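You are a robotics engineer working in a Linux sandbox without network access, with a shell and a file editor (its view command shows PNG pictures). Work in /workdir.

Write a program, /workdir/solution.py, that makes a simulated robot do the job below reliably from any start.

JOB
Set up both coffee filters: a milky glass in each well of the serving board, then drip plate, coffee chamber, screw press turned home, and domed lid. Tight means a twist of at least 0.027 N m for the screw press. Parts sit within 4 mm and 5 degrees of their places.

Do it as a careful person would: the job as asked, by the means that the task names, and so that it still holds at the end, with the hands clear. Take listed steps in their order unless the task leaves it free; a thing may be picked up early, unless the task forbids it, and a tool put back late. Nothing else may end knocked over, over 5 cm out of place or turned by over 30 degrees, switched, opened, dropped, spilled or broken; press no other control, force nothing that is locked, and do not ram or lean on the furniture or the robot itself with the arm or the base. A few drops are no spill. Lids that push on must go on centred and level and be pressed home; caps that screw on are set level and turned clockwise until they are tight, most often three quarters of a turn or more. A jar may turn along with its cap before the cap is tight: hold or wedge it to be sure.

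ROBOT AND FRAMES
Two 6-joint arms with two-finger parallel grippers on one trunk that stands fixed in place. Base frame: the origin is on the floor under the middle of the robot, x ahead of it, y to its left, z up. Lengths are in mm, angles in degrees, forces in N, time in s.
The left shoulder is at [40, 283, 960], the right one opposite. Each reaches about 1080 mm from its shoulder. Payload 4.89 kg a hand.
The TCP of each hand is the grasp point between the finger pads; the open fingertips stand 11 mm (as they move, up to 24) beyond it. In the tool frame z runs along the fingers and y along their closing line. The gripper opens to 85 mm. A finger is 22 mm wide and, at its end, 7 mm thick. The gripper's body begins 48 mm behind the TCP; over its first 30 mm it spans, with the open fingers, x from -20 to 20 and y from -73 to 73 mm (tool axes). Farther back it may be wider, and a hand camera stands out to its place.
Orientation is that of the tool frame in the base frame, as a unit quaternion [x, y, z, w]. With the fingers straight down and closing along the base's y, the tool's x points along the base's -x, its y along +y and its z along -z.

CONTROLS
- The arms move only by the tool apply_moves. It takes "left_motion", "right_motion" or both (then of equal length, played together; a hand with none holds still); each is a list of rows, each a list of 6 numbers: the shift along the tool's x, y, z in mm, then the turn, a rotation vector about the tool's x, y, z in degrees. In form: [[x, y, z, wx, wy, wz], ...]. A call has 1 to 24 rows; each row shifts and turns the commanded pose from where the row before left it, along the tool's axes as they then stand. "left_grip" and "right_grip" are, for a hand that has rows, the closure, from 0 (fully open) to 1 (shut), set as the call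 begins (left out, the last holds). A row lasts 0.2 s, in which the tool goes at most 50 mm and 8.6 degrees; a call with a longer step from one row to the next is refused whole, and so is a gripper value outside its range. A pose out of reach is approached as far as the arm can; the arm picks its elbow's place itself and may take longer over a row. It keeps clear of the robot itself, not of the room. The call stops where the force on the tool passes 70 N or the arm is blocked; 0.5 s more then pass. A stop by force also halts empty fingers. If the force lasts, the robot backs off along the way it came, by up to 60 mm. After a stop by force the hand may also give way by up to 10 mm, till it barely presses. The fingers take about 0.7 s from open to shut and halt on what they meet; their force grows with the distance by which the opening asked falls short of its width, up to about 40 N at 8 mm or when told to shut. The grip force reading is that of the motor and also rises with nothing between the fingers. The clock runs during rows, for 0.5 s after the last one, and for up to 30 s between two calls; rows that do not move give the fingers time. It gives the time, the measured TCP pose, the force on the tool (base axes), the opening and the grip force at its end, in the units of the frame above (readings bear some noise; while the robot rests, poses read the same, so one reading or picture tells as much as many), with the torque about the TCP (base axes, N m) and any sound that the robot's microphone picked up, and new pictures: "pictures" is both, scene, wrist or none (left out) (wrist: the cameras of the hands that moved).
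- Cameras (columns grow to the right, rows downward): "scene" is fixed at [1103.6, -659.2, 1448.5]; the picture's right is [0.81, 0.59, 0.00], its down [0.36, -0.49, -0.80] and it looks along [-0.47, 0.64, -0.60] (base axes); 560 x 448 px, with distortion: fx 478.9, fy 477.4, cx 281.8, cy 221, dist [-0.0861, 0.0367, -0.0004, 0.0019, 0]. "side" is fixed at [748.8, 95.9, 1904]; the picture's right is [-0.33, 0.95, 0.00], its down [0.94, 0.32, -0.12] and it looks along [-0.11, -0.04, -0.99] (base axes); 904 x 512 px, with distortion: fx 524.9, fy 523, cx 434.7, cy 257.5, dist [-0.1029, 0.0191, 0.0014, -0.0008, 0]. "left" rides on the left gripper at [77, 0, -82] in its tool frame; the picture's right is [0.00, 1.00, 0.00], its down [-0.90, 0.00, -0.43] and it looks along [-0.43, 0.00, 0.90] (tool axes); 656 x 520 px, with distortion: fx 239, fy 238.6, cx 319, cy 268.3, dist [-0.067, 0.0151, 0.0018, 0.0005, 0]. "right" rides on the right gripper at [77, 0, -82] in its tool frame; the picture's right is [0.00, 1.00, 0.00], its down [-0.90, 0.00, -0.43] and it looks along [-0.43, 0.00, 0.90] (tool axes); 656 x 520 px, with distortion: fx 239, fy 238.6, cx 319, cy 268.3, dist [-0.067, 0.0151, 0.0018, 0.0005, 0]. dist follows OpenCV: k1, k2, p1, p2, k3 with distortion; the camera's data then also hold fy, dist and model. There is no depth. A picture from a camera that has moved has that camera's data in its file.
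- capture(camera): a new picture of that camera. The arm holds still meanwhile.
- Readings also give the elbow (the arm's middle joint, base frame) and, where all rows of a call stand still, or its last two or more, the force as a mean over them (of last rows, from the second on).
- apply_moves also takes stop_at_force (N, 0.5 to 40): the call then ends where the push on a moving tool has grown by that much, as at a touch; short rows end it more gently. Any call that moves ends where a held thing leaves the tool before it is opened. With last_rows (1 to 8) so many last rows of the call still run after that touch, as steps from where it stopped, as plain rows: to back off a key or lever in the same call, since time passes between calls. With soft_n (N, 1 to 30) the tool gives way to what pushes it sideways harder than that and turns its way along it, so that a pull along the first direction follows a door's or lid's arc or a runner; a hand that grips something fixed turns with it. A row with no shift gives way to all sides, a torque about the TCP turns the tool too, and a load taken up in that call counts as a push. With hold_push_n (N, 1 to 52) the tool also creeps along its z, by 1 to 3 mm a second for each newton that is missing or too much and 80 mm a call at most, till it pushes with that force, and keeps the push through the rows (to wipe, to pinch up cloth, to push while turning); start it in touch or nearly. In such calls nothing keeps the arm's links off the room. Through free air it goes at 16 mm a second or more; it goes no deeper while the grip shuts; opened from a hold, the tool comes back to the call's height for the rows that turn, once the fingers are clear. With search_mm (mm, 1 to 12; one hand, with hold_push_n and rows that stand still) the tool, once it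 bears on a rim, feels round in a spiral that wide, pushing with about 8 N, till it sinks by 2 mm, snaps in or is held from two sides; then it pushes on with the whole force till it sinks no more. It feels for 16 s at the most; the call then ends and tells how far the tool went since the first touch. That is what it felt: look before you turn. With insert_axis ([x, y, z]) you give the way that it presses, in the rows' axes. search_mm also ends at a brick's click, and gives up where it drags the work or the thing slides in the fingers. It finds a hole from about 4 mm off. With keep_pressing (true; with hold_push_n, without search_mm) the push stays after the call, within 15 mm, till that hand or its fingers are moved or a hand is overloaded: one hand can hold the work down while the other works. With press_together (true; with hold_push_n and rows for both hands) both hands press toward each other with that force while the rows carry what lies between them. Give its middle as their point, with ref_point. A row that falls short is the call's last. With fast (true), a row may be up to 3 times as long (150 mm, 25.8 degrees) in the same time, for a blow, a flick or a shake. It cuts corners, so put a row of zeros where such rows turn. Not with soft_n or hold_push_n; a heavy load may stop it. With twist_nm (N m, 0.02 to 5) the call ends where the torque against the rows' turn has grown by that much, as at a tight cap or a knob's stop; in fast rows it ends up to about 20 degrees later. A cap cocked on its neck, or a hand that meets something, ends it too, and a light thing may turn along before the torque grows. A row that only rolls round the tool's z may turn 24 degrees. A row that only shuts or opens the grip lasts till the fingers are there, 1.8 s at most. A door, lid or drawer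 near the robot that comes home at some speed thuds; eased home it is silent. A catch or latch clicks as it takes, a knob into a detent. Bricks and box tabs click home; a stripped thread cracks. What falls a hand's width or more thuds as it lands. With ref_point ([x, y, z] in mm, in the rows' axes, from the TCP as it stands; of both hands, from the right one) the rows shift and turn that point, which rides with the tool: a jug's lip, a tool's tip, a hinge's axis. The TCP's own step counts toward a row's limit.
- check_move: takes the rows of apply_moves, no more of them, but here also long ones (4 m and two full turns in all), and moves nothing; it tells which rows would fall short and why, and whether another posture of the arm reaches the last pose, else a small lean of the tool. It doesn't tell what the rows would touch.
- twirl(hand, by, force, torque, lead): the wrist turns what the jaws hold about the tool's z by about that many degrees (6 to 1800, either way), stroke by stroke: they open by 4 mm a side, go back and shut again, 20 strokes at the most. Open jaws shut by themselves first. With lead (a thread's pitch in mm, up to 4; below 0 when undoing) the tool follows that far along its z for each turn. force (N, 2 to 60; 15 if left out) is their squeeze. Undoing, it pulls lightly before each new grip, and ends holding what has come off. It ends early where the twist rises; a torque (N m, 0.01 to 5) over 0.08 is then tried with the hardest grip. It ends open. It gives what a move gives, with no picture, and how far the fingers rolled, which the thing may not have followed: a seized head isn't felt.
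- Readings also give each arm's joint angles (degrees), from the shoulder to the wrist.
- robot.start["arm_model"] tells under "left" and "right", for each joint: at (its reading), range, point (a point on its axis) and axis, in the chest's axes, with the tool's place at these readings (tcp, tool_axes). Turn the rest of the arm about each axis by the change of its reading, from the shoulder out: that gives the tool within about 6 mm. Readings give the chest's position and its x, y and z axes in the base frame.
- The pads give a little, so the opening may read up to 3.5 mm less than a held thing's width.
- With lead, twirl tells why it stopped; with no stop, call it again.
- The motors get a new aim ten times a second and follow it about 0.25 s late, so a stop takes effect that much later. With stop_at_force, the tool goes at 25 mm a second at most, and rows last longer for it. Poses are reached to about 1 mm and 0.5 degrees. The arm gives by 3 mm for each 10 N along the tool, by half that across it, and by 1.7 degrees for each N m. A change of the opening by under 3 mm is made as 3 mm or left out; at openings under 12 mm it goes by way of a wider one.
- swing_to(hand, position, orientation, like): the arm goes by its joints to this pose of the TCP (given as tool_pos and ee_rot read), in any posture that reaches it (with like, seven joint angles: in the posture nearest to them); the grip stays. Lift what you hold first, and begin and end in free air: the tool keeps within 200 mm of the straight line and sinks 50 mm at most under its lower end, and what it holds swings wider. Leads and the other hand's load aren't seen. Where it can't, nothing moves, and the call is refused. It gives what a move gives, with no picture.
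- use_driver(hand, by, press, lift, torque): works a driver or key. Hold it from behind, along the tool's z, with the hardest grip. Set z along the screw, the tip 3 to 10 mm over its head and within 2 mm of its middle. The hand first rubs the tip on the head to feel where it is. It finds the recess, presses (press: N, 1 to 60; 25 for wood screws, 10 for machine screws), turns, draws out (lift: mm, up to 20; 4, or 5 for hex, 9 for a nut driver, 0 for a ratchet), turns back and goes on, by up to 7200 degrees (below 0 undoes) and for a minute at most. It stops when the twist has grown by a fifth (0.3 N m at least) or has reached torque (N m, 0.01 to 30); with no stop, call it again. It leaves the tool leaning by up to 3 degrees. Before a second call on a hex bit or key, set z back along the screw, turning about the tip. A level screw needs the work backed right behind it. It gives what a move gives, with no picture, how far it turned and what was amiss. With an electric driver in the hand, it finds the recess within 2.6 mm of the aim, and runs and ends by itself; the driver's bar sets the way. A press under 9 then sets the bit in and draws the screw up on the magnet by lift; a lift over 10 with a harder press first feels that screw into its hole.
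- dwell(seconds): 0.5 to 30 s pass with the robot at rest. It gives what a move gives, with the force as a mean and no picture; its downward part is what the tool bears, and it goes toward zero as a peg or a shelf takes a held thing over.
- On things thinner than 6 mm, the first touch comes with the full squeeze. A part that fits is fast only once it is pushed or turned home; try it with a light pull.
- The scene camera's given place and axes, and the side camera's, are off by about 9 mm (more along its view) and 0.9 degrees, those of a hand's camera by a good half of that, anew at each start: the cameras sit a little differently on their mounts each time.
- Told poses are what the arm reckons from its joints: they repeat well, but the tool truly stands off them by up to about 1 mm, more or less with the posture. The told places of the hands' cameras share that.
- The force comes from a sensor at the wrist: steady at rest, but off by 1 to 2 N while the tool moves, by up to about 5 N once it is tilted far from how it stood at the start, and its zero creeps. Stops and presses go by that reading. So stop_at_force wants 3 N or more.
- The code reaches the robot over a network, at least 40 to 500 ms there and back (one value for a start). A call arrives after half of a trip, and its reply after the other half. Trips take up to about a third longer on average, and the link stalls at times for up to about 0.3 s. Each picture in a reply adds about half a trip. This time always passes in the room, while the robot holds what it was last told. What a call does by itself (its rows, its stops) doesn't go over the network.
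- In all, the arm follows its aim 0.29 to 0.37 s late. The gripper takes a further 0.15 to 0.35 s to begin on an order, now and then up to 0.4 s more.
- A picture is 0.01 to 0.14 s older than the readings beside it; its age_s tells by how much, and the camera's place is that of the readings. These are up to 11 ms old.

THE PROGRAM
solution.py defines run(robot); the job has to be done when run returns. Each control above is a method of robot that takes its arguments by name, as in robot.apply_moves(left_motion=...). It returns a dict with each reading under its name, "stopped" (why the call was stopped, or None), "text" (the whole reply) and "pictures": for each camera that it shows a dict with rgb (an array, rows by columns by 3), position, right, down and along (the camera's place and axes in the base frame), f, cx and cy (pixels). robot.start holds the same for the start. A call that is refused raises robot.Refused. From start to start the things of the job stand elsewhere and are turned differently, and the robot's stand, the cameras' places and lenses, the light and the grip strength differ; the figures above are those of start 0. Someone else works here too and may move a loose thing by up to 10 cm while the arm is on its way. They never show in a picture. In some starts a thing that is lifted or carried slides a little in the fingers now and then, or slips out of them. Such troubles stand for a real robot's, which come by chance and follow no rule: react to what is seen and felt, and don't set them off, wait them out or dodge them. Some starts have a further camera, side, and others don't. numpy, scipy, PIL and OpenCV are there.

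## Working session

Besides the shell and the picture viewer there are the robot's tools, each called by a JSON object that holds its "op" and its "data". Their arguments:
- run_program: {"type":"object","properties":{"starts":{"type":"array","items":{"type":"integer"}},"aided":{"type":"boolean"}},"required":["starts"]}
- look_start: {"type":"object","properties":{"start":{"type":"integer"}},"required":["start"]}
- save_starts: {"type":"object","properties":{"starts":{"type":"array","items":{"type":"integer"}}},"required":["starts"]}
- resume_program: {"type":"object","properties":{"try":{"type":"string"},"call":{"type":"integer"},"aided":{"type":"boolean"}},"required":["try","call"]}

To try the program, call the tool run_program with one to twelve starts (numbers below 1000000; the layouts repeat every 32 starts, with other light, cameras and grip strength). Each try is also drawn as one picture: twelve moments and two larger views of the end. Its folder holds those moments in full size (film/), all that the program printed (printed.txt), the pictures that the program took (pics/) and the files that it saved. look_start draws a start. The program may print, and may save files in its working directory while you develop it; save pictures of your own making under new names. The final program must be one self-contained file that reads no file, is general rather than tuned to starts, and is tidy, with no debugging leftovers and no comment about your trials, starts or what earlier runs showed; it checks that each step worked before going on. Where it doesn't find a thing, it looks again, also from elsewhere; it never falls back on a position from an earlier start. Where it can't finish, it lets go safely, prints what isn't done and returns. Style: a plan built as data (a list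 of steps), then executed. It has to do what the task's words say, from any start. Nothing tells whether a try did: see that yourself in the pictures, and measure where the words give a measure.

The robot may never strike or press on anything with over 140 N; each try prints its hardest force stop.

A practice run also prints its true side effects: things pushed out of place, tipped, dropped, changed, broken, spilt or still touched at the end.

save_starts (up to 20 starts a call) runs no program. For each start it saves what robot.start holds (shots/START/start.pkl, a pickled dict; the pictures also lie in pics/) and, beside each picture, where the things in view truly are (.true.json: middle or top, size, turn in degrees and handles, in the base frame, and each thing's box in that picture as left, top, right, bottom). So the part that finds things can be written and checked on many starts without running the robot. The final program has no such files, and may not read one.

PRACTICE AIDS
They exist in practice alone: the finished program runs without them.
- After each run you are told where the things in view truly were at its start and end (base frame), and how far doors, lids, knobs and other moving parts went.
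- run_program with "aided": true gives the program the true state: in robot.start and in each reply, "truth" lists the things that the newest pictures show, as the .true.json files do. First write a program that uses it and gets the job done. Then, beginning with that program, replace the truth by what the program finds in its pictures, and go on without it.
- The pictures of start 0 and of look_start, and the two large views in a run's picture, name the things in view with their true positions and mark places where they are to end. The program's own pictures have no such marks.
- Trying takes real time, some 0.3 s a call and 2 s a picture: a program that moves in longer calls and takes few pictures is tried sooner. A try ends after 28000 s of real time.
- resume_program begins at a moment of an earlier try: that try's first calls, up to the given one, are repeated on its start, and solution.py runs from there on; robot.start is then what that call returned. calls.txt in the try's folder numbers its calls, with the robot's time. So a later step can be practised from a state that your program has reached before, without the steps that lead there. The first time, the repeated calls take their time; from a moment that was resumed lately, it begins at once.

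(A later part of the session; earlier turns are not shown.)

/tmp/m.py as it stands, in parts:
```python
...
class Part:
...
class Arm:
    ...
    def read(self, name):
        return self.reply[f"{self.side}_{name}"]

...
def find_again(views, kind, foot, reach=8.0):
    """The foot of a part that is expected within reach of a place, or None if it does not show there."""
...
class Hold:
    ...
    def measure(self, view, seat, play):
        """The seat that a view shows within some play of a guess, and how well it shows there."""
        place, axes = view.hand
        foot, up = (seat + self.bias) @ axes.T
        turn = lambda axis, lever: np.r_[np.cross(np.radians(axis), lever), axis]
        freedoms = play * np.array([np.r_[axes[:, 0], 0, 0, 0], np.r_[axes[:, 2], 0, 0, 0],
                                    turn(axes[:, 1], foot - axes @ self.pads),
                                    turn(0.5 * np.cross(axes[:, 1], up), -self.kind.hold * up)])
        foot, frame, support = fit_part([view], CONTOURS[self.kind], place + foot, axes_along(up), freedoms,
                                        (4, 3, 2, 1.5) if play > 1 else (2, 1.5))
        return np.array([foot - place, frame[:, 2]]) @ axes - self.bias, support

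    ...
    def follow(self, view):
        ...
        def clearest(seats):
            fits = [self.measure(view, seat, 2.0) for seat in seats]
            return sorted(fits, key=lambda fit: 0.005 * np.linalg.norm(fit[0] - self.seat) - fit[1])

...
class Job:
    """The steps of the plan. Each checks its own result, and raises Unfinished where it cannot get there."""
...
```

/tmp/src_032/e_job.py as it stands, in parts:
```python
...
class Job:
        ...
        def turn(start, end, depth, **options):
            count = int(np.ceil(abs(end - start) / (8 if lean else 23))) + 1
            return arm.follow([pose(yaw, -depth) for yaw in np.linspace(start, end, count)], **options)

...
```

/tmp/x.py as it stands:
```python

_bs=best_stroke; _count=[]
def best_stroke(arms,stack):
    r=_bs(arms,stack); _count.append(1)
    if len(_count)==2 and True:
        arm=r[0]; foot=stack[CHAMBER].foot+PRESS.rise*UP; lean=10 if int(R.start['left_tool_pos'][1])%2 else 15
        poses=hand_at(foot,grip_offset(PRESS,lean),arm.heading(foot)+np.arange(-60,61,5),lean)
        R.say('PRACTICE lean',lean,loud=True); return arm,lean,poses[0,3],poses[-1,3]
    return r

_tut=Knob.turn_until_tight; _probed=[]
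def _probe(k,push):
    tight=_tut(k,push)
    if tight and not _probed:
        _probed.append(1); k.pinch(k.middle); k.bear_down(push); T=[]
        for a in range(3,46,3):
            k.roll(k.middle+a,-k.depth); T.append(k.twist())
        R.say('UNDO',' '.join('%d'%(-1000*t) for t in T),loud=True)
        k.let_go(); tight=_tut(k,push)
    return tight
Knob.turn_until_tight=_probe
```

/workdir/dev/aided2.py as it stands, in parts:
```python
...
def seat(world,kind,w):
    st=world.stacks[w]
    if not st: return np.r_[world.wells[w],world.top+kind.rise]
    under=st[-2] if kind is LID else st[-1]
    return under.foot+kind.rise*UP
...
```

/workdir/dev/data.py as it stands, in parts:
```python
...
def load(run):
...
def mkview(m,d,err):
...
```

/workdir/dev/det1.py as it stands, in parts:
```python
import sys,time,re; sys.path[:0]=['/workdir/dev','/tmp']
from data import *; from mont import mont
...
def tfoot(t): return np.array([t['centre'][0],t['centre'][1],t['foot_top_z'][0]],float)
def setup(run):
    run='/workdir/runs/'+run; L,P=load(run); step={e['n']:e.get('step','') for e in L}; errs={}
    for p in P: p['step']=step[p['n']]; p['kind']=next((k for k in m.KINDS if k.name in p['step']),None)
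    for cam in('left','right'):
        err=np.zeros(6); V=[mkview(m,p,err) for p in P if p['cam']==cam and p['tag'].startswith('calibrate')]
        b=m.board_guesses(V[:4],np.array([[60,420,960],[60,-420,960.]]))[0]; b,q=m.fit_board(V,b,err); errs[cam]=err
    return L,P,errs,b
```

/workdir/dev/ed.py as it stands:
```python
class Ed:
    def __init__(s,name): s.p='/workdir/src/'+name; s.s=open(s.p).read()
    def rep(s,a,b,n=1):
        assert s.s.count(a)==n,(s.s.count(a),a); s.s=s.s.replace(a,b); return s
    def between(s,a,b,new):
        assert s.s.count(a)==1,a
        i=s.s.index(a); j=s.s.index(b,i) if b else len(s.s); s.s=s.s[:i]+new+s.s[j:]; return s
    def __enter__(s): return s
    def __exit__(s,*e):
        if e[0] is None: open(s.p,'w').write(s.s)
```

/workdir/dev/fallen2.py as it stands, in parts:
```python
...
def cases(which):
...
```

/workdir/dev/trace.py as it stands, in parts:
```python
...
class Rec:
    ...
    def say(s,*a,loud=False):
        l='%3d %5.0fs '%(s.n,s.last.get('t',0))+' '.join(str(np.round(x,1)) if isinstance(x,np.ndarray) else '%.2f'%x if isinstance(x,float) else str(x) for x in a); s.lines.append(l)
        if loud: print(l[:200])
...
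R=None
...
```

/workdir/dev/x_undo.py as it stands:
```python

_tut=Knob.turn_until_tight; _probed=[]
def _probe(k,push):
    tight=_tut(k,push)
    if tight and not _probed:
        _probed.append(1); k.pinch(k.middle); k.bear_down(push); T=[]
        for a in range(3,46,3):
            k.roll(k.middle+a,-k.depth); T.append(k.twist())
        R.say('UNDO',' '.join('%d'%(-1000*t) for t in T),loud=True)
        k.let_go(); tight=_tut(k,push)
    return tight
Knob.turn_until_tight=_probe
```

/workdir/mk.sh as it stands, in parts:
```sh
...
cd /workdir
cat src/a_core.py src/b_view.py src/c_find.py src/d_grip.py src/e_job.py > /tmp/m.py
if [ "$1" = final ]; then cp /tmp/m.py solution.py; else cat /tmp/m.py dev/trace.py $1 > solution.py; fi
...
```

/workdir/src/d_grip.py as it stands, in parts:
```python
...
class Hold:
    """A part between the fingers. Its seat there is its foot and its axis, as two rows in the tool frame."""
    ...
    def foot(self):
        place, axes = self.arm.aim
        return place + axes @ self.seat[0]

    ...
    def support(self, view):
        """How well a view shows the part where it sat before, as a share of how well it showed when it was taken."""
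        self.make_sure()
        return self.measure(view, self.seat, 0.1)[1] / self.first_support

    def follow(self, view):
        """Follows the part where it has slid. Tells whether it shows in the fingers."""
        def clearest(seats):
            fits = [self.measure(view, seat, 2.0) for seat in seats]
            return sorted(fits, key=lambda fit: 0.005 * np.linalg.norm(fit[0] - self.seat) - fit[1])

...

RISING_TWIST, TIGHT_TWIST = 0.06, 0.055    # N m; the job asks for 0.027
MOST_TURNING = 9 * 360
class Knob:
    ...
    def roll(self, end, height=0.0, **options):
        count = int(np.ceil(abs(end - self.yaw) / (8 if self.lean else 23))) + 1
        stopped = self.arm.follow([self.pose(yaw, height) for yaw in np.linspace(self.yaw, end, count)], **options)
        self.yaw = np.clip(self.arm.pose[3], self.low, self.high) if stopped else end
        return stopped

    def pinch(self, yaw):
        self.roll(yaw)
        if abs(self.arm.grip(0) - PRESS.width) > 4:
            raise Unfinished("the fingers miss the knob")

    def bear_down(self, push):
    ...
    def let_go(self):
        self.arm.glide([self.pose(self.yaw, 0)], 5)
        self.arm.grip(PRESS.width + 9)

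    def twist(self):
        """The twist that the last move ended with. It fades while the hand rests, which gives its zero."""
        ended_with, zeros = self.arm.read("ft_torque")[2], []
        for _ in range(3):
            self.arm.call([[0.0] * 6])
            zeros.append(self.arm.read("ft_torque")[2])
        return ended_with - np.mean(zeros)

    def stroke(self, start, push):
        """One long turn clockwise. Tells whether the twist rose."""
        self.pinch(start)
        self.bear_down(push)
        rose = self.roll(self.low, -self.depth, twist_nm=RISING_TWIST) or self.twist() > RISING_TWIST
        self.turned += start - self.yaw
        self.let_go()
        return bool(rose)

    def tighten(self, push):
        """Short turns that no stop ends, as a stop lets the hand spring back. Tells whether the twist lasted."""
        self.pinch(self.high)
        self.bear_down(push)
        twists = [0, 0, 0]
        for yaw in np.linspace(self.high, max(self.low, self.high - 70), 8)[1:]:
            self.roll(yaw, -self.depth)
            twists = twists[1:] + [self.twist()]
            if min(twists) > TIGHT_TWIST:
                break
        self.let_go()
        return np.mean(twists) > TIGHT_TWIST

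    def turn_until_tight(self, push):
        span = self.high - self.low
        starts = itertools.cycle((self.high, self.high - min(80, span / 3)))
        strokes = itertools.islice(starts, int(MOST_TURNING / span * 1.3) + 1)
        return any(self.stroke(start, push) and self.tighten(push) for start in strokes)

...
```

```bash
cd /workdir && cat > /tmp/e1.py <<'E'
import sys; sys.path.insert(0,'/workdir/dev')
from ed import Ed
with Ed('d_grip.py') as e:
    e.rep("RISING_TWIST, TIGHT_TWIST = 0.06, 0.055 ","RISING_TWIST, TIGHT_TWIST = 0.06, 0.036 ")
    e.rep("or self.twist() > RISING_TWIST","or self.twist() > TIGHT_TWIST")
    e.between("    def tighten(self, push):","    def turn_until_tight",'''    def tighten(self, push):
        """A short turn that no stop ends, as a stop lets the hand spring back. Tells whether the twist lasts."""
        self.pinch(self.high)
        self.bear_down(push)
        twists = []
        for share in (0.7, 0.8, 0.9, 1.0):
            self.roll(self.high - share * min(70, self.high - self.low), -self.depth)
            twists.append(self.twist())
        self.let_go()
        return np.median(twists) > TIGHT_TWIST

''')
E
python3 /tmp/e1.py && ./mk.sh && cat > dev/holdtest2.py <<'E'
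import sys; sys.path[:0]=['/workdir/dev']
from det1 import *
import types,pickle,os,itertools
CASES={'037_start47':[759],'023_start9':[171],'024_start9':[171,245],'032_start36':[214],'037_start36':[101],'036_start41':[177],'036_start46':[51,52,53],'036_start47':[86],'032_start42':[25,28],'016_start10':[171],'019_start4':[101],'020_start14':[37],'020_start33':[24],'024_start4':[122]}
if not os.path.exists('/tmp/cases.pkl'):
    C=[]
    for run,ns in CASES.items():
        L,P,errs,b=setup(run)
        for n in ns:
            p=[p for p in P if p['n']==n][0]; g=[q for q in P if q['n']<n and q['tag'].endswith('pick/grip')][-1]
            C.append((run,n,p['kind'].name,errs[p['cam']],{**g,'kind':0},{**p,'kind':0}))
    pickle.dump(C,open('/tmp/cases.pkl','wb'))
tot=[]
for run,n,kn,err,g,p in pickle.load(open('/tmp/cases.pkl','rb')):
    k=[k for k in m.KINDS if k.name==kn][0]
    def at(p):
        v=mkview(m,p,err); t=min([t for t in p['truth'] if t['name']==kn],key=lambda t:np.linalg.norm(np.array(t['centre'])-v.hand[0]))
        return v,t,types.SimpleNamespace(read=lambda n,p=p:p['reply'][p['cam']+'_'+n],aim=v.hand)
    v,t,arm=at(g); foot=m.find_again([v],k,tfoot(t)+[0,0,.1],3)
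    h=m.Hold(types.SimpleNamespace(arm=arm,part=m.Part(k,tfoot(t) if foot is None else foot)),v); e0=(h.foot()+k.height/2*m.UP-t['centre'])@v.hand[1]
    v,t,h.arm=at(p); axes=v.hand[1]; old=h.seat; s0=h.support(v); t0=time.time(); ok=h.follow(v); up=axes@h.seat[1]; e=(h.foot()+k.height/2*up-t['centre'])@axes-e0
    tilt=m.Part(k,0,up).tilt(); tot.append(np.r_[abs(e),abs(tilt-t['tilt'])])
    print(run,n,kn[-7:],'%.2f %.2f'%(s0,h.support(v)),ok,'moved',(h.seat-old)[0].round(1),'tilt %.1f'%tilt,t['tilt'],'err',e.round(1),'%.1fs'%(time.time()-t0))
print(np.mean(tot,0))
E
python3 dev/holdtest2.py
```

```text
037_start47 759 med lid 0.57 1.09 True moved [0.4 0.1 3.1] tilt 5.5 0 err [ 1.7 -0.2 -2.3] 1.2s
023_start9 171 w press 0.73 1.34 True moved [-0.4  0.3  2.8] tilt 3.6 1 err [ 2.  -0.3 -2.9] 1.6s
024_start9 171 w press 0.71 1.09 True moved [-2.2 -0.  -0. ] tilt 2.8 0 err [-1.4  0.  -0.1] 1.7s
024_start9 245 w press 0.48 1.16 True moved [0.4 0.1 4.7] tilt 1.0 0 err [ 0.9  0.1 -1. ] 1.6s
032_start36 214 w press 0.45 1.04 True moved [-3.7 -0.4  0.1] tilt 4.9 3 err [-1.8 -1.4 -1.1] 1.6s
037_start36 101 w press 0.68 1.57 True moved [2.9 0.6 1.4] tilt 2.4 0 err [ 1.1  0.2 -1.4] 1.6s
036_start41 177 w press 0.49 1.20 True moved [0.3 0.3 2.1] tilt 1.6 1 err [ 0.8 -0.1 -2.5] 1.6s
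036_start46 51 p plate 0.22 1.00 True moved [ 0.5  0.1 -6.5] tilt 0.2 0 err [-0.1  0.2 -0.5] 1.4s
036_start46 52 p plate 0.21 1.00 True moved [ 0.5  0.1 -6.6] tilt 0.3 0 err [-0.3 -0.1 -0.4] 1.4s
036_start46 53 p plate 0.25 0.97 True moved [ 0.5  0.1 -6.7] tilt 0.3 0 err [-0.3 -0.3 -0.5] 1.4s
036_start47 86 chamber 0.47 1.02 True moved [ 0.4 -0.   0. ] tilt 0.5 1 err [-0.3  0.   0.1] 1.2s
032_start42 25 y glass 0.29 1.02 True moved [ 2.8 -4.4 18.1] tilt 3.7 4 err [-0.5  0.6  2.9] 2.2s
032_start42 28 y glass 0.09 1.11 True moved [12.6  2.3 14.1] tilt 7.6 9 err [ 0.7 -0.   2.4] 2.3s
016_start10 171 w press 0.49 1.03 True moved [ 1.   0.2 10.1] tilt 0.6 1 err [-0.  -0.2 -0.3] 1.6s
019_start4 101 w press 0.36 1.15 True moved [0.9 0.5 7. ] tilt 0.9 1 err [-0.2  0.8  0.5] 1.5s
020_start14 37 y glass 0.25 0.88 True moved [ 1.2 -1.4 -4.9] tilt 1.0 1 err [ 0.1 -0.6 -0.8] 2.2s
020_start33 24 y glass 0.49 1.08 True moved [-0.1 -0.   2.1] tilt 0.3 0 err [-0.7 -0.1 -0.7] 1.9s
024_start4 122 chamber 0.10 1.02 True moved [ 0.7 -0.   4.2] tilt 0.2 0 err [1.1 0.2 0.4] 1.1s
[0.76 0.31 1.16 1.15]
```

```bash
cd /workdir && cp /tmp/m.py /tmp/m_base.py && for v in "0.03 1 0.5" "0.03 0.4 0.4" "0.06 0.4 0.4" "0.04 0.2 0.4"; do set -- $v; python3 - $1 $2 $3 <<'E'
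import sys; s=open('/tmp/m_base.py').read()
s=s.replace("0.005 * np.linalg.norm(fit[0] - self.seat) - fit[1]","%s * np.degrees(np.linalg.norm(fit[0][1] - self.seat[1])) + 0.005 * np.linalg.norm(fit[0] - self.seat) - fit[1]"%sys.argv[1])
s=s.replace("turn(axes[:, 1], foot","turn(%s * axes[:, 1], foot"%sys.argv[2]).replace("turn(0.5 * np.cross","turn(%s * np.cross"%sys.argv[3])
open('/tmp/m.py','w').write(s)
E
echo == $v; python3 dev/holdtest2.py | grep -v "plate\|chamber" | cut -c1-130; done; cp /tmp/m_base.py /tmp/m.py
```

```text
== 0.03 1 0.5
037_start47 759 med lid 0.57 1.08 True moved [0.6 0.  5.8] tilt 0.5 0 err [ 0.2 -0.2  0.5] 1.3s
023_start9 171 w press 0.73 1.28 True moved [-0.4  0.3  3.2] tilt 2.8 1 err [ 1.6 -0.3 -2.5] 1.5s
024_start9 171 w press 0.71 1.06 True moved [-1.9 -0.   0.2] tilt 1.5 0 err [-1.6  0.   0.1] 1.4s
024_start9 245 w press 0.48 1.16 True moved [0.4 0.1 4.7] tilt 1.0 0 err [ 0.9  0.1 -1. ] 1.4s
032_start36 214 w press 0.45 1.04 True moved [-3.7 -0.4  0.1] tilt 4.9 3 err [-1.8 -1.4 -1.1] 1.5s
037_start36 101 w press 0.68 1.57 True moved [2.9 0.6 1.4] tilt 2.4 0 err [ 1.1  0.2 -1.4] 1.4s
036_start41 177 w press 0.49 1.20 True moved [0.2 0.3 2.2] tilt 1.5 1 err [ 0.6 -0.1 -2.4] 1.5s
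032_start42 25 y glass 0.29 1.01 True moved [ 2.8 -4.4 18.1] tilt 3.7 4 err [-0.5  0.6  3. ] 2.0s
032_start42 28 y glass 0.09 1.11 True moved [12.6  2.3 14.1] tilt 7.6 9 err [ 0.7 -0.   2.4] 2.0s
016_start10 171 w press 0.49 1.03 True moved [ 1.   0.2 10.1] tilt 0.6 1 err [-0.  -0.2 -0.3] 1.5s
019_start4 101 w press 0.36 1.15 True moved [0.9 0.5 7. ] tilt 0.9 1 err [-0.2  0.8  0.5] 1.5s
020_start14 37 y glass 0.25 0.88 True moved [ 1.2 -1.4 -4.9] tilt 1.0 1 err [ 0.1 -0.6 -0.8] 2.1s
020_start33 24 y glass 0.49 1.08 True moved [-0.1 -0.   2.1] tilt 0.3 0 err [-0.7 -0.1 -0.7] 2.0s
[0.67 0.31 1.04 0.74]
== 0.03 0.4 0.4
037_start47 759 med lid 0.62 1.06 True moved [0.4 0.  5.9] tilt 1.1 0 err [ 0.3 -0.2  0.6] 1.2s
023_start9 171 w press 0.66 1.36 True moved [-0.5  0.4  5.5] tilt 0.7 1 err [ 0.3 -0.3 -0.3] 1.6s
024_start9 171 w press 0.68 1.06 True moved [-1.1 -0.  -0.8] tilt 0.7 0 err [-1.1  0.  -0.9] 1.5s
024_start9 245 w press 0.56 1.20 True moved [0.5 0.1 4.5] tilt 0.8 0 err [ 0.9  0.2 -1.2] 1.5s
032_start36 214 w press 0.40 0.96 True moved [-2.  -0.2  2.2] tilt 0.9 3 err [-2.3 -1.3  1.3] 1.5s
037_start36 101 w press 0.63 1.27 True moved [2.6 0.5 1. ] tilt 1.3 0 err [ 1.3  0.2 -1.8] 1.5s
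036_start41 177 w press 0.52 1.23 True moved [0.4 0.3 2.3] tilt 0.6 1 err [ 0.5 -0.1 -2.3] 1.5s
032_start42 25 y glass 0.28 1.01 True moved [ 2.9 -4.4 18. ] tilt 3.7 4 err [-0.3  0.6  2.8] 2.2s
032_start42 28 y glass 0.08 1.08 True moved [12.8  2.2 14.2] tilt 7.8 9 err [ 0.7 -0.1  2.4] 2.2s
016_start10 171 w press 0.53 1.12 True moved [1.4 0.1 9.4] tilt 0.4 1 err [ 0.2 -0.2 -1. ] 1.5s
019_start4 101 w press 0.44 1.19 True moved [0.9 0.5 6.9] tilt 0.8 1 err [-0.   0.8  0.3] 1.5s
020_start14 37 y glass 0.24 0.92 True moved [-0.7 -1.4 -2.5] tilt 1.5 1 err [-1.  -0.6  1.6] 2.1s
020_start33 24 y glass 0.37 1.03 True moved [-0.1 -0.   2.1] tilt 0.3 0 err [-0.7 -0.1 -0.7] 2.1s
[0.64 0.31 1.08 0.64]
== 0.06 0.4 0.4
037_start47 759 med lid 0.62 1.06 True moved [0.5 0.  6. ] tilt 0.6 0 err [ 0.2 -0.2  0.7] 1.3s
023_start9 171 w press 0.66 1.36 True moved [-0.5  0.4  5.5] tilt 0.7 1 err [ 0.3 -0.3 -0.3] 1.5s
024_start9 171 w press 0.68 1.09 True moved [-1.9  0.   0.9] tilt 0.1 0 err [-2.1  0.1  0.9] 1.5s
024_start9 245 w press 0.56 1.20 True moved [0.5 0.1 4.5] tilt 0.8 0 err [ 0.9  0.2 -1.2] 1.5s
032_start36 214 w press 0.40 0.96 True moved [-2.  -0.2  2.2] tilt 0.9 3 err [-2.3 -1.3  1.3] 1.5s
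037_start36 101 w press 0.63 1.50 True moved [-0.3  0.5  3.3] tilt 1.0 0 err [-1.   0.2  0.4] 1.6s
036_start41 177 w press 0.52 1.23 True moved [0.4 0.3 2.3] tilt 0.6 1 err [ 0.5 -0.1 -2.3] 1.5s
032_start42 25 y glass 0.28 1.01 True moved [ 2.9 -4.4 18. ] tilt 3.7 4 err [-0.3  0.6  2.8] 2.2s
032_start42 28 y glass 0.08 0.08 False moved [0. 0. 0.] tilt 0.3 9 err [ -6.2  -1.1 -12.2] 2.1s
016_start10 171 w press 0.53 1.08 True moved [1.5 0.1 9.3] tilt 0.2 1 err [ 0.2 -0.2 -1. ] 1.5s
019_start4 101 w press 0.44 1.19 True moved [0.9 0.5 6.9] tilt 0.8 1 err [-0.   0.8  0.3] 1.4s
020_start14 37 y glass 0.24 0.92 True moved [-0.7 -1.4 -2.5] tilt 1.5 1 err [-1.  -0.6  1.6] 2.0s
020_start33 24 y glass 0.37 1.03 True moved [-0.1 -0.   2.1] tilt 0.3 0 err [-0.7 -0.1 -0.7] 2.1s
[1.01 0.37 1.52 0.99]
== 0.04 0.2 0.4
037_start47 759 med lid 0.60 1.09 True moved [0.5 0.  6. ] tilt 0.6 0 err [ 0.2 -0.2  0.7] 1.2s
023_start9 171 w press 0.61 1.28 True moved [-0.4  0.4  5.4] tilt 0.7 1 err [ 0.3 -0.3 -0.4] 1.5s
024_start9 171 w press 0.69 1.04 True moved [-1.9  0.1  1. ] tilt 0.1 0 err [-2.1  0.1  0.9] 1.5s
024_start9 245 w press 0.41 0.99 True moved [0.7 0.1 4.3] tilt 0.7 0 err [ 1.1  0.1 -1.4] 1.4s
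032_start36 214 w press 0.41 0.97 True moved [-1.5  0.1  0.9] tilt 0.2 3 err [-1.6 -1.2 -0. ] 1.4s
037_start36 101 w press 0.67 1.49 True moved [-0.2  0.5  3.3] tilt 0.9 0 err [-1.   0.2  0.4] 1.4s
036_start41 177 w press 0.57 1.15 True moved [0.5 0.3 2.6] tilt 0.1 1 err [ 0.4 -0.1 -2. ] 1.5s
032_start42 25 y glass 0.30 1.04 True moved [ 2.5 -4.1 18.1] tilt 3.3 4 err [-0.4  0.7  2.9] 2.1s
032_start42 28 y glass 0.11 1.15 True moved [12.8  2.2 14.3] tilt 7.9 9 err [ 0.7 -0.1  2.5] 1.9s
016_start10 171 w press 0.51 1.13 True moved [1.3 0.2 9.9] tilt 0.5 1 err [-0.1 -0.2 -0.4] 1.5s
019_start4 101 w press 0.35 1.22 True moved [1.1 0.4 6.3] tilt 0.6 1 err [ 0.2  0.7 -0.2] 1.5s
020_start14 37 y glass 0.25 0.93 True moved [-0.6 -1.4 -2.4] tilt 1.5 1 err [-1.  -0.6  1.7] 2.2s
020_start33 24 y glass 0.38 1.07 True moved [0.  0.  2.2] tilt 0.1 0 err [-0.7 -0.1 -0.7] 2.3s
[0.66 0.31 0.91 0.61]
```

```bash
cd /workdir && cat > /tmp/e1.py <<'E'
import sys; sys.path.insert(0,'/workdir/dev')
from ed import Ed
with Ed('d_grip.py') as e:
    e.rep("turn(axes[:, 1], foot","turn(0.4 * axes[:, 1], foot")
    e.rep("turn(0.5 * np.cross","turn(0.4 * np.cross")
    e.rep("key=lambda fit: 0.005 * np.linalg.norm(fit[0] - self.seat) - fit[1])","key=lambda fit: np.linalg.norm(fit[0] - self.seat, axis=1) @ [0.005, 1.7] - fit[1])")
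open('/workdir/dev/x_reset.py','w').write('''
_once=set(); _sw=Job.sits_well; _ls=Job.lid_sits
def _s(j,stack,kind,view,leeway):
    ok=_sw(j,stack,kind,view,leeway)
    if stack is j.world.stacks[1] and kind not in _once:
        _once.add(kind); R.say('PRACTICE reset',kind.name,loud=True); return False
    return ok
def _l(j,stack):
    ok=_ls(j,stack)
    if stack is j.world.stacks[0] and 'lid' not in _once:
        _once.add('lid'); R.say('PRACTICE inspect',loud=True); return False
    return ok
Job.sits_well=_s; Job.lid_sits=_l
''')
E
python3 /tmp/e1.py && cat dev/x_reset.py dev/x_undo.py > /tmp/x.py && ./mk.sh /tmp/x.py && python3 dev/holdtest2.py | tail -1
```

```text
[0.64 0.31 1.08 0.64]
```

{"op": "run_program", "data": {"starts": [64,65,66,67], "aided": true}}

```text
start 64: the program ran to its end; ended at 734 s after 358 calls; force stops 0; side effects: none; picture: runs/038_start64/film.png
truly, at the start (base frame, mm): milky glass middle [752.0, 178.0, 842.0], turned -2.0 degrees; drip plate middle [885.0, 375.0, 809.0], turned 99.0 degrees; coffee chamber middle [722.0, 335.0, 830.0], turned -16.0 degrees; domed lid middle [899.0, 199.0, 818.0], turned 177.0 degrees; milky glass middle [715.0, -110.0, 842.0], turned -57.0 degrees; drip plate middle [834.0, -310.0, 809.0], turned 38.0 degrees; coffee chamber middle [704.0, -320.0, 830.0], turned -93.0 degrees; domed lid middle [709.0, -213.0, 818.0], turned 77.0 degrees; screw press middle [740.0, -4.0, 823.0], turned 11.0 degrees; screw press middle [753.0, 88.0, 823.0], turned 11.0 degrees; juice glass middle [1000.0, 265.0, 848.0], turned -90.0 degrees; serving board middle [855.0, -10.0, 809.0], turned -90.0 degrees; lime half middle [1009.0, 110.0, 820.0], turned -90.0 degrees;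 lime half middle [1040.0, 142.0, 821.0], turned 180.0 degrees
truly, at the end (base frame, mm): milky glass middle [856.0, 47.0, 850.0], turned -10.0 degrees; drip plate middle [857.0, 47.0, 896.0], turned 91.0 degrees; coffee chamber middle [858.0, 46.0, 925.0], turned -35.0 degrees; domed lid middle [899.0, 199.0, 818.0], turned 177.0 degrees; milky glass middle [855.0, -68.0, 850.0], turned -59.0 degrees; drip plate middle [856.0, -69.0, 896.0], turned -155.0 degrees; coffee chamber middle [856.0, -68.0, 925.0], turned 73.0 degrees; domed lid middle [709.0, -213.0, 818.0], turned 77.0 degrees; screw press middle [856.0, -68.0, 940.0], turned 167.0 degrees; screw press middle [858.0, 46.0, 945.0], turned 9.0 degrees
truly, parts that move: utensil drawer slides from 0 (shut) to 315 (open) mm: 0 at the start, 0 to 0 on the way, 0 at the end; spoon drawer slides from 0 (shut) to 315 (open) mm: 0 at the start, 0 to 0 on the way, 0 at the end
 43   159s PRACTICE reset milky glass
 44   161s    askew milky glass [855.5  47.5 808.2] [-0.1  0.1 57.3] err [0.5 0.5 0.7] tilt 0
 45   162s    askew milky glass [855.8  47.5 808.5] [-0.1  0.1 57.3] err [0.8 0.5 1. ] tilt 0
 46   166s    askew milky glass [854.6  47.9 809.6] [ 0.6 -0.1 57.3] err [-0.4  0.9  2.1] tilt 0
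 78   241s PRACTICE reset drip plate
 79   243s    askew drip plate [855.6  47.9 887.3] [-0.3  0.1 57.3] err [ 0.6 -0.1  0.8] tilt 0
 80   245s    askew drip plate [855.3  48.1 887.1] [-0.1  0.2 57.3] err [0.3 0.1 0.6] tilt 0
 81   248s    askew drip plate [855.7  48.1 887.1] [-0.2  0.1 57.3] err [0.7 0.1 0.6] tilt 0
113   324s PRACTICE reset coffee chamber
114   325s    askew coffee chamber [857.2  47.  895.3] [ 0.   0.  57.3] err [ 0.2 -0.   0.3] tilt 0
115   327s    askew coffee chamber [857.6  47.  895.1] [-0.3  0.  57.3] err [ 0.6 -0.   0.1] tilt 0
116   330s    askew coffee chamber [857.4  46.8 895.6] [-0.3  0.2 57.3] err [ 0.4 -0.2  0.6] tilt 0
231   528s    tighten True turned 2168 ['-0.003', '0.063', '0.050', '0.057', '0.057']
294   594s UNDO 26 46 33 19 30 23 20 3 13 -13 10 -6 13 3 16
323   628s    tighten True turned 2250 ['-0.017', '0.067', '0.050', '-0.010', '0.060']
344   673s PRACTICE reset screw press
345   676s    askew screw press None
345   676s    again screw press None [859.   46.1 921.8] err [1.  0.1 0.3] tilt 0
351   704s   confirm screw press 0.43 [890.4 189.4 823.2] 78.05
357   730s   searched screw press [1117.   131.4  850. ] 46.06 err [259.   85.4 -95. ] tilt 0
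357   730s   reach False left cost 10.00 [1127.   134.5  875.8  -16.3   10. ]
Could not set the screw press of filter 2: the screw press has fallen where no hand has the reach and the room to stand it up.
Not done: set the screw press of filter 2; turn the screw press of filter 2 home; set the domed lid of filter 1; set the domed lid of filter 2; inspect both filters.

start 65: the program ran to its end; ended at 997 s after 402 calls; force stops 0; side effects: none; picture: runs/038_start65/film.png
truly, at the start (base frame, mm): milky glass middle [807.0, -146.0, 842.0], turned 22.0 degrees; drip plate middle [947.0, -36.0, 809.0], turned -16.0 degrees; coffee chamber middle [1026.0, -167.0, 830.0], turned 34.0 degrees; domed lid middle [740.0, -26.0, 818.0], turned 170.0 degrees; milky glass middle [448.0, -186.0, 842.0], turned 104.0 degrees; drip plate middle [332.0, -175.0, 809.0], turned 171.0 degrees; coffee chamber middle [347.0, -48.0, 830.0], turned -14.0 degrees; domed lid middle [478.0, -78.0, 818.0], turned 80.0 degrees; screw press middle [896.0, -199.0, 823.0], turned 18.0 degrees; screw press middle [643.0, -42.0, 823.0], turned -42.0 degrees; pork piece middle [417.0, -349.0, 825.0], turned 90.0 degrees; pork bowl middle [390.0, -350.0, 833.0], turned -180.0 degrees; pork piece middle [390.0, -378.0, 824.0], turned 0.0 degrees; mixing bowl middle [570.0, -350.0, 827.0], turned -180.0 degrees; pork piece middle [390.0, -322.0, 824.0], turned -180.0 degrees; pork piece middle [362.0, -350.0, 824.0], turned -90.0 degrees
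truly, at the end (base frame, mm): milky glass middle [699.0, -155.0, 850.0], turned 24.0 degrees; drip plate middle [700.0, -154.0, 896.0], turned -20.0 degrees; coffee chamber middle [699.0, -153.0, 925.0], turned 39.0 degrees; domed lid middle [740.0, -26.0, 818.0], turned 170.0 degrees; milky glass middle [584.0, -154.0, 850.0], turned 110.0 degrees; drip plate middle [583.0, -156.0, 896.0], turned 21.0 degrees; coffee chamber middle [582.0, -155.0, 925.0], turned -159.0 degrees; domed lid middle [478.0, -78.0, 818.0], turned 80.0 degrees; screw press middle [699.0, -153.0, 945.0], turned 24.0 degrees; screw press middle [582.0, -155.0, 940.0], turned 157.0 degrees; pork piece middle [417.0, -349.0, 825.0], turned 90.0 degrees; pork piece middle [390.0, -378.0, 824.0], turned 0.0 degrees; pork bowl middle [390.0, -350.0, 833.0], turned -180.0 degrees; pork piece middle [390.0, -322.0, 824.0], turned -180.0 degrees; pork piece middle [362.0, -350.0, 824.0], turned -90.0 degrees; mixing bowl middle [570.0, -350.0, 827.0], turned -180.0 degrees
truly, parts that move: utensil drawer slides from 0 (shut) to 315 (open) mm: 0 at the start, 0 to 0 on the way, 0 at the end
askew milky glass [ 697.8 -154.   808.1] [-0.2  0.2 57.3] err [0.8 1.  0.6] tilt 0
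 45   168s    askew milky glass [ 697.8 -154.1  807.2] [-0.2  0.1 57.3] err [ 0.8  0.9 -0.3] tilt 0
 46   172s    askew milky glass [ 696.8 -153.4  808.7] [ 0.7 -0.8 57.3] err [-0.2  1.6  1.2] tilt 0
 69   231s    again drip plate None [945.8 -34.1 799.5] err [-1.2  1.9 -0. ] tilt 0
 70   234s   reach False right cost 26.56 [945.5 -34.2 820.7  15.6  20. ]
 73   241s    again drip plate None [945.9 -34.1 799.5] err [-1.1  1.9 -0. ] tilt 0
 81   258s PRACTICE reset drip plate
 83   266s    askew drip plate [ 698.6 -153.9  886.3] [-0.4  0.1 57.3] err [ 0.6  1.1 -0.2] tilt 0
 84   268s    askew drip plate [ 698.3 -154.1  886.1] [-0.2  0.1 57.3] err [ 0.3  0.9 -0.4] tilt 0
 85   271s    askew drip plate [ 698.1 -154.1  886.4] [-0.2 -0.1 57.3] err [ 0.1  0.9 -0.1] tilt 0
117   354s PRACTICE reset coffee chamber
119   362s    askew coffee chamber [ 698.5 -150.7  894.6] [-0.1 -1.1 57.3] err [-0.5  2.3 -0.4] tilt 0
120   363s    askew coffee chamber [ 699.1 -151.3  894.4] [-0.5 -0.6 57.3] err [ 0.1  1.7 -0.6] tilt 0
121   367s    askew coffee chamber [ 699.5 -152.9  895.4] [-1.3  0.6 57.3] err [0.5 0.1 0.4] tilt 0
236   583s    tighten True turned 2189 ['0.010', '0.080', '0.060', '0.040', '0.083']
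299   656s UNDO 33 46 46 40 -13 40 20 30 20 20 3 10 -16 10 6
328   694s    tighten True turned 2241 ['-0.007', '0.077', '0.063', '0.063', '0.083']
348   738s PRACTICE reset screw press
349   741s    askew screw press None
349   741s    again screw press None [ 698.8 -152.2  921. ] err [-0.2  0.8 -0.5] tilt 0
355   771s   confirm screw press 0.45 [726.4 -30.3 826.9] 79.53
357   779s   confirm screw press 0.33 [ 731.4 -267.7  817.6] 114.53
363   808s   confirm screw press 0.43 [ 694.8 -151.   960.2] 10.84
365   816s   confirm screw press 0.45 [751.5 -34.2 826.7] 83.96
372   850s   confirm screw press 0.40 [741.4 -10.3 823.4] 76.67
379   885s   confirm screw press 0.47 [727.9 -24.  825. ] 70.32
381   892s   confirm screw press 0.38 [485.6 -63.6 823.1] 78.51
387   924s   confirm screw press 0.48 [467.7 -90.2 828.5] 74.94
393   955s   confirm screw press 0.36 [ 706.5 -382.8  806.7] 116.82
401   994s   confirm screw press 0.29 [ 802.  -478.4  840.2] 75.58
Could not set the screw press of filter 2: the screw press is not to be found.
Not done: set the screw press of filter 2; turn the screw press of filter 2 home; set the domed lid of filter 1; set the domed lid of filter 2; inspect both filters.

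start 66: the program ran to its end; ended at 1085 s after 409 calls; force stops 0; side effects: none; picture: runs/038_start66/film.png
truly, at the start (base frame, mm): milky glass middle [892.0, 227.0, 842.0], turned -102.0 degrees; drip plate middle [824.0, 347.0, 809.0], turned 61.0 degrees; coffee chamber middle [708.0, 349.0, 830.0], turned 28.0 degrees; domed lid middle [718.0, 133.0, 818.0], turned -56.0 degrees; milky glass middle [891.0, -202.0, 842.0], turned -100.0 degrees; drip plate middle [888.0, -325.0, 809.0], turned 170.0 degrees; coffee chamber middle [725.0, -310.0, 830.0], turned 151.0 degrees; domed lid middle [792.0, -175.0, 818.0], turned -162.0 degrees; screw press middle [712.0, -52.0, 823.0], turned -160.0 degrees; screw press middle [729.0, 31.0, 823.0], turned 96.0 degrees; serving board middle [855.0, -10.0, 809.0], turned -90.0 degrees; pork piece middle [1022.0, -260.0, 824.0], turned -90.0 degrees
truly, at the end (base frame, mm): milky glass middle [855.0, 48.0, 850.0], turned -106.0 degrees; drip plate middle [856.0, 48.0, 896.0], turned 56.0 degrees; coffee chamber middle [858.0, 49.0, 925.0], turned 5.0 degrees; domed lid middle [718.0, 133.0, 818.0], turned -56.0 degrees; milky glass middle [855.0, -68.0, 850.0], turned -93.0 degrees; drip plate middle [855.0, -68.0, 896.0], turned 14.0 degrees; coffee chamber middle [855.0, -69.0, 925.0], turned 0.0 degrees; domed lid middle [792.0, -175.0, 818.0], turned -162.0 degrees; screw press middle [855.0, -69.0, 940.0], turned 48.0 degrees; screw press middle [858.0, 49.0, 945.0], turned 99.0 degrees
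truly, parts that move: utensil drawer slides from 0 (shut) to 315 (open) mm: 0 at the start, 0 to 0 on the way, 0 at the end; spoon drawer slides from 0 (shut) to 315 (open) mm: 0 at the start, 0 to 0 on the way, 0 at the end
 66   238s    support drip plate 0.28 true [ -0.7  -0.5 -10.1] 0
 66   238s    SLID True [ -0.5   0.1 -10.3] [ 0.3 -0.5  0. ] 0.96
 67   243s    support drip plate 0.99 true [ 0.1 -0.2 -9.3] 1
 84   286s PRACTICE reset drip plate
 85   288s    askew drip plate [854.6  47.4 886.6] [-0.   0.  57.3] err [-0.4  0.4  0.1] tilt 0
 86   290s    askew drip plate [854.5  47.5 886.4] [ 0.1  0.1 57.3] err [-0.5  0.5 -0.1] tilt 0
 87   293s    askew drip plate [854.8  47.3 886.7] [ 0.1  0.  57.3] err [-0.2  0.3  0.2] tilt 0
119   380s PRACTICE reset coffee chamber
120   382s    askew coffee chamber [856.   47.7 894.3] [ 0.4  0.1 57.3] err [-0.  -0.3 -0.7] tilt 0
121   384s    askew coffee chamber [856.1  47.9 894.3] [ 0.2 -0.1 57.3] err [ 0.1 -0.1 -0.7] tilt 0
122   388s    askew coffee chamber [856.8  48.2 894.7] [-1.9 -0.6 57.3] err [ 0.8  0.2 -0.3] tilt 0
237   617s    tighten True turned 2177 ['0.000', '0.080', '0.063', '0.073', '0.063']
300   699s UNDO 46 56 43 36 46 36 30 20 23 20 23 0 6 6 13
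329   742s    tighten True turned 2227 ['-0.013', '0.080', '0.037', '0.067', '0.083']
350   793s PRACTICE reset screw press
351   796s    askew screw press None
351   796s    again screw press None [856.8  48.3 921.9] err [-1.2 -0.7  0.4] tilt 0
357   828s   confirm screw press 0.44 [964.9  88.5 820.6] 106.60
365   864s   confirm screw press 0.51 [969.2  84.2 817.6] 112.31
368   877s   confirm screw press 0.44 [993.3  -8.5 850.5] 52.61
375   915s   confirm screw press 0.52 [1004.2  149.2  816.4] 58.44
377   923s   confirm screw press 0.51 [963.1  95.3 827.6] 103.76
383   955s   confirm screw press 0.30 [819.1  86.6 835.5] 67.12
385   963s   confirm screw press 0.38 [715.3 147.8 830. ] 80.15
391   995s   confirm screw press 0.50 [702.6 132.5 829.5] 84.49
393  1003s   confirm screw press 0.49 [616.8 193.4 807.7] 124.54
400  1039s   confirm screw press 0.36 [ 814.3 -100.9  833.9] 61.73
406  1072s   confirm screw press 0.52 [ 976.6 -122.7  835.4] 62.29
408  1080s   confirm screw press 0.27 [1014.8    3.7  828. ] 95.29
408  1080s   searched screw press [1131.5  121.3  835.7] 46.78 err [ 273.5   72.3 -109.3] tilt 0
408  1080s   reach False left cost 10.00 [1141.6  124.4  861.3  -16.2   10. ]
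Could not set the screw press of filter 2: the screw press has fallen where no hand has the reach and the room to stand it up.
Not done: set the screw press of filter 2; turn the screw press of filter 2 home; set the domed lid of filter 1; set the domed lid of filter 2; inspect both filters.

start 67: the program ran to its end; ended at 763 s after 363 calls; force stops 0; side effects: none; picture: runs/038_start67/film.png
truly, at the start (base frame, mm): milky glass middle [845.0, 185.0, 842.0], turned -64.0 degrees; drip plate middle [868.0, 319.0, 809.0], turned -162.0 degrees; coffee chamber middle [718.0, 372.0, 830.0], turned 16.0 degrees; domed lid middle [725.0, 160.0, 818.0], turned 133.0 degrees; milky glass middle [835.0, -169.0, 842.0], turned -93.0 degrees; drip plate middle [899.0, -272.0, 809.0], turned -78.0 degrees; coffee chamber middle [726.0, -338.0, 830.0], turned 83.0 degrees; domed lid middle [740.0, -203.0, 818.0], turned -158.0 degrees; screw press middle [706.0, 15.0, 823.0], turned -97.0 degrees; screw press middle [700.0, -91.0, 823.0], turned -43.0 degrees; serving board middle [855.0, -10.0, 809.0], turned -90.0 degrees
truly, at the end (base frame, mm): milky glass middle [856.0, 48.0, 850.0], turned -72.0 degrees; drip plate middle [856.0, 48.0, 896.0], turned 178.0 degrees; coffee chamber middle [857.0, 48.0, 925.0], turned -7.0 degrees; domed lid middle [725.0, 160.0, 818.0], turned 133.0 degrees; milky glass middle [855.0, -68.0, 850.0], turned -89.0 degrees; drip plate middle [855.0, -69.0, 896.0], turned 157.0 degrees; coffee chamber middle [855.0, -69.0, 925.0], turned -41.0 degrees; domed lid middle [740.0, -203.0, 818.0], turned -158.0 degrees; screw press middle [857.0, 48.0, 945.0], turned -91.0 degrees; screw press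 middle [855.0, -69.0, 940.0], turned -173.0 degrees
truly, parts that move: utensil drawer slides from 0 (shut) to 315 (open) mm: 0 at the start, 0 to 0 on the way, 0 at the end; spoon drawer slides from 0 (shut) to 315 (open) mm: 0 at the start, 0 to 0 on the way, 0 at the end
 34   140s    again milky glass None [844.2 184.9 799.7] err [-60.8  37.9   0.2] tilt 0
 35   141s   reach False left cost 1.89 [844.2 184.9 876.4  -7.2   0. ]
 36   143s   MOVED milky glass [844.2 184.9 799.7] [904.9 146.5 799.7] err [-0.1 -0.5  0.2] tilt 0
 36   143s   reach False left cost 3.69 [904.8 146.5 876.4 -37.3   0. ]
 47   169s PRACTICE reset milky glass
 48   172s    askew milky glass [854.7  47.8 807.4] [-0.1  0.  57.3] err [-0.3 -0.2 -0.1] tilt 0
 49   173s    askew milky glass [854.4  47.9 807.5] [ 0.3  0.  57.3] err [-0.6 -0.1  0. ] tilt 0
 50   177s    askew milky glass [853.6  48.3 808.6] [ 0.6 -0.4 57.3] err [-1.4  0.3  1.1] tilt 0
 82   254s PRACTICE reset drip plate
 83   255s    askew drip plate [855.7  48.1 886.2] [-0.2  0.2 57.3] err [-0.3  0.1 -0.3] tilt 0
 84   257s    askew drip plate [855.7  48.2 886. ] [-0.1 -0.  57.3] err [-0.3  0.2 -0.5] tilt 0
 85   260s    askew drip plate [855.4  48.1 886.2] [-0.1 -0.  57.3] err [-0.6  0.1 -0.3] tilt 0
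117   339s PRACTICE reset coffee chamber
118   340s    askew coffee chamber [856.1  48.3 894.2] [-0.1 -0.2 57.3] err [-0.9  0.3 -0.8] tilt 0
119   342s    askew coffee chamber [856.1  48.3 894.8] [-0.1 -0.2 57.3] err [-0.9  0.3 -0.2] tilt 0
120   345s    askew coffee chamber [855.9  48.2 894.6] [-0.1  0.  57.3] err [-1.1  0.2 -0.4] tilt 0
236   552s    tighten True turned 2185 ['0.003', '0.083', '0.033', '0.030', '0.063']
299   620s UNDO 39 36 40 40 30 30 30 10 16 30 13 -10 0 3 3
328   656s    tighten True turned 2224 ['-0.003', '0.053', '0.060', '0.050', '0.063']
349   702s PRACTICE reset screw press
350   705s    askew screw press None
350   705s    again screw press None [856.8  47.4 921.2] err [-0.2 -0.6 -0.3] tilt 0
356   733s   confirm screw press 0.46 [967.4  86.5 818.5] 112.17
362   759s   searched screw press [1131.1  122.   836.2] 42.91 err [ 274.1   74.  -108.8] tilt 0
362   759s   reach False left cost 10.00 [1140.4  125.3  862.6  -16.3   10. ]
Could not set the screw press of filter 2: the screw press has fallen where no hand has the reach and the room to stand it up.
Not done: set the screw press of filter 2; turn the screw press of filter 2 home; set the domed lid of filter 1; set the domed lid of filter 2; inspect both filters.
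```

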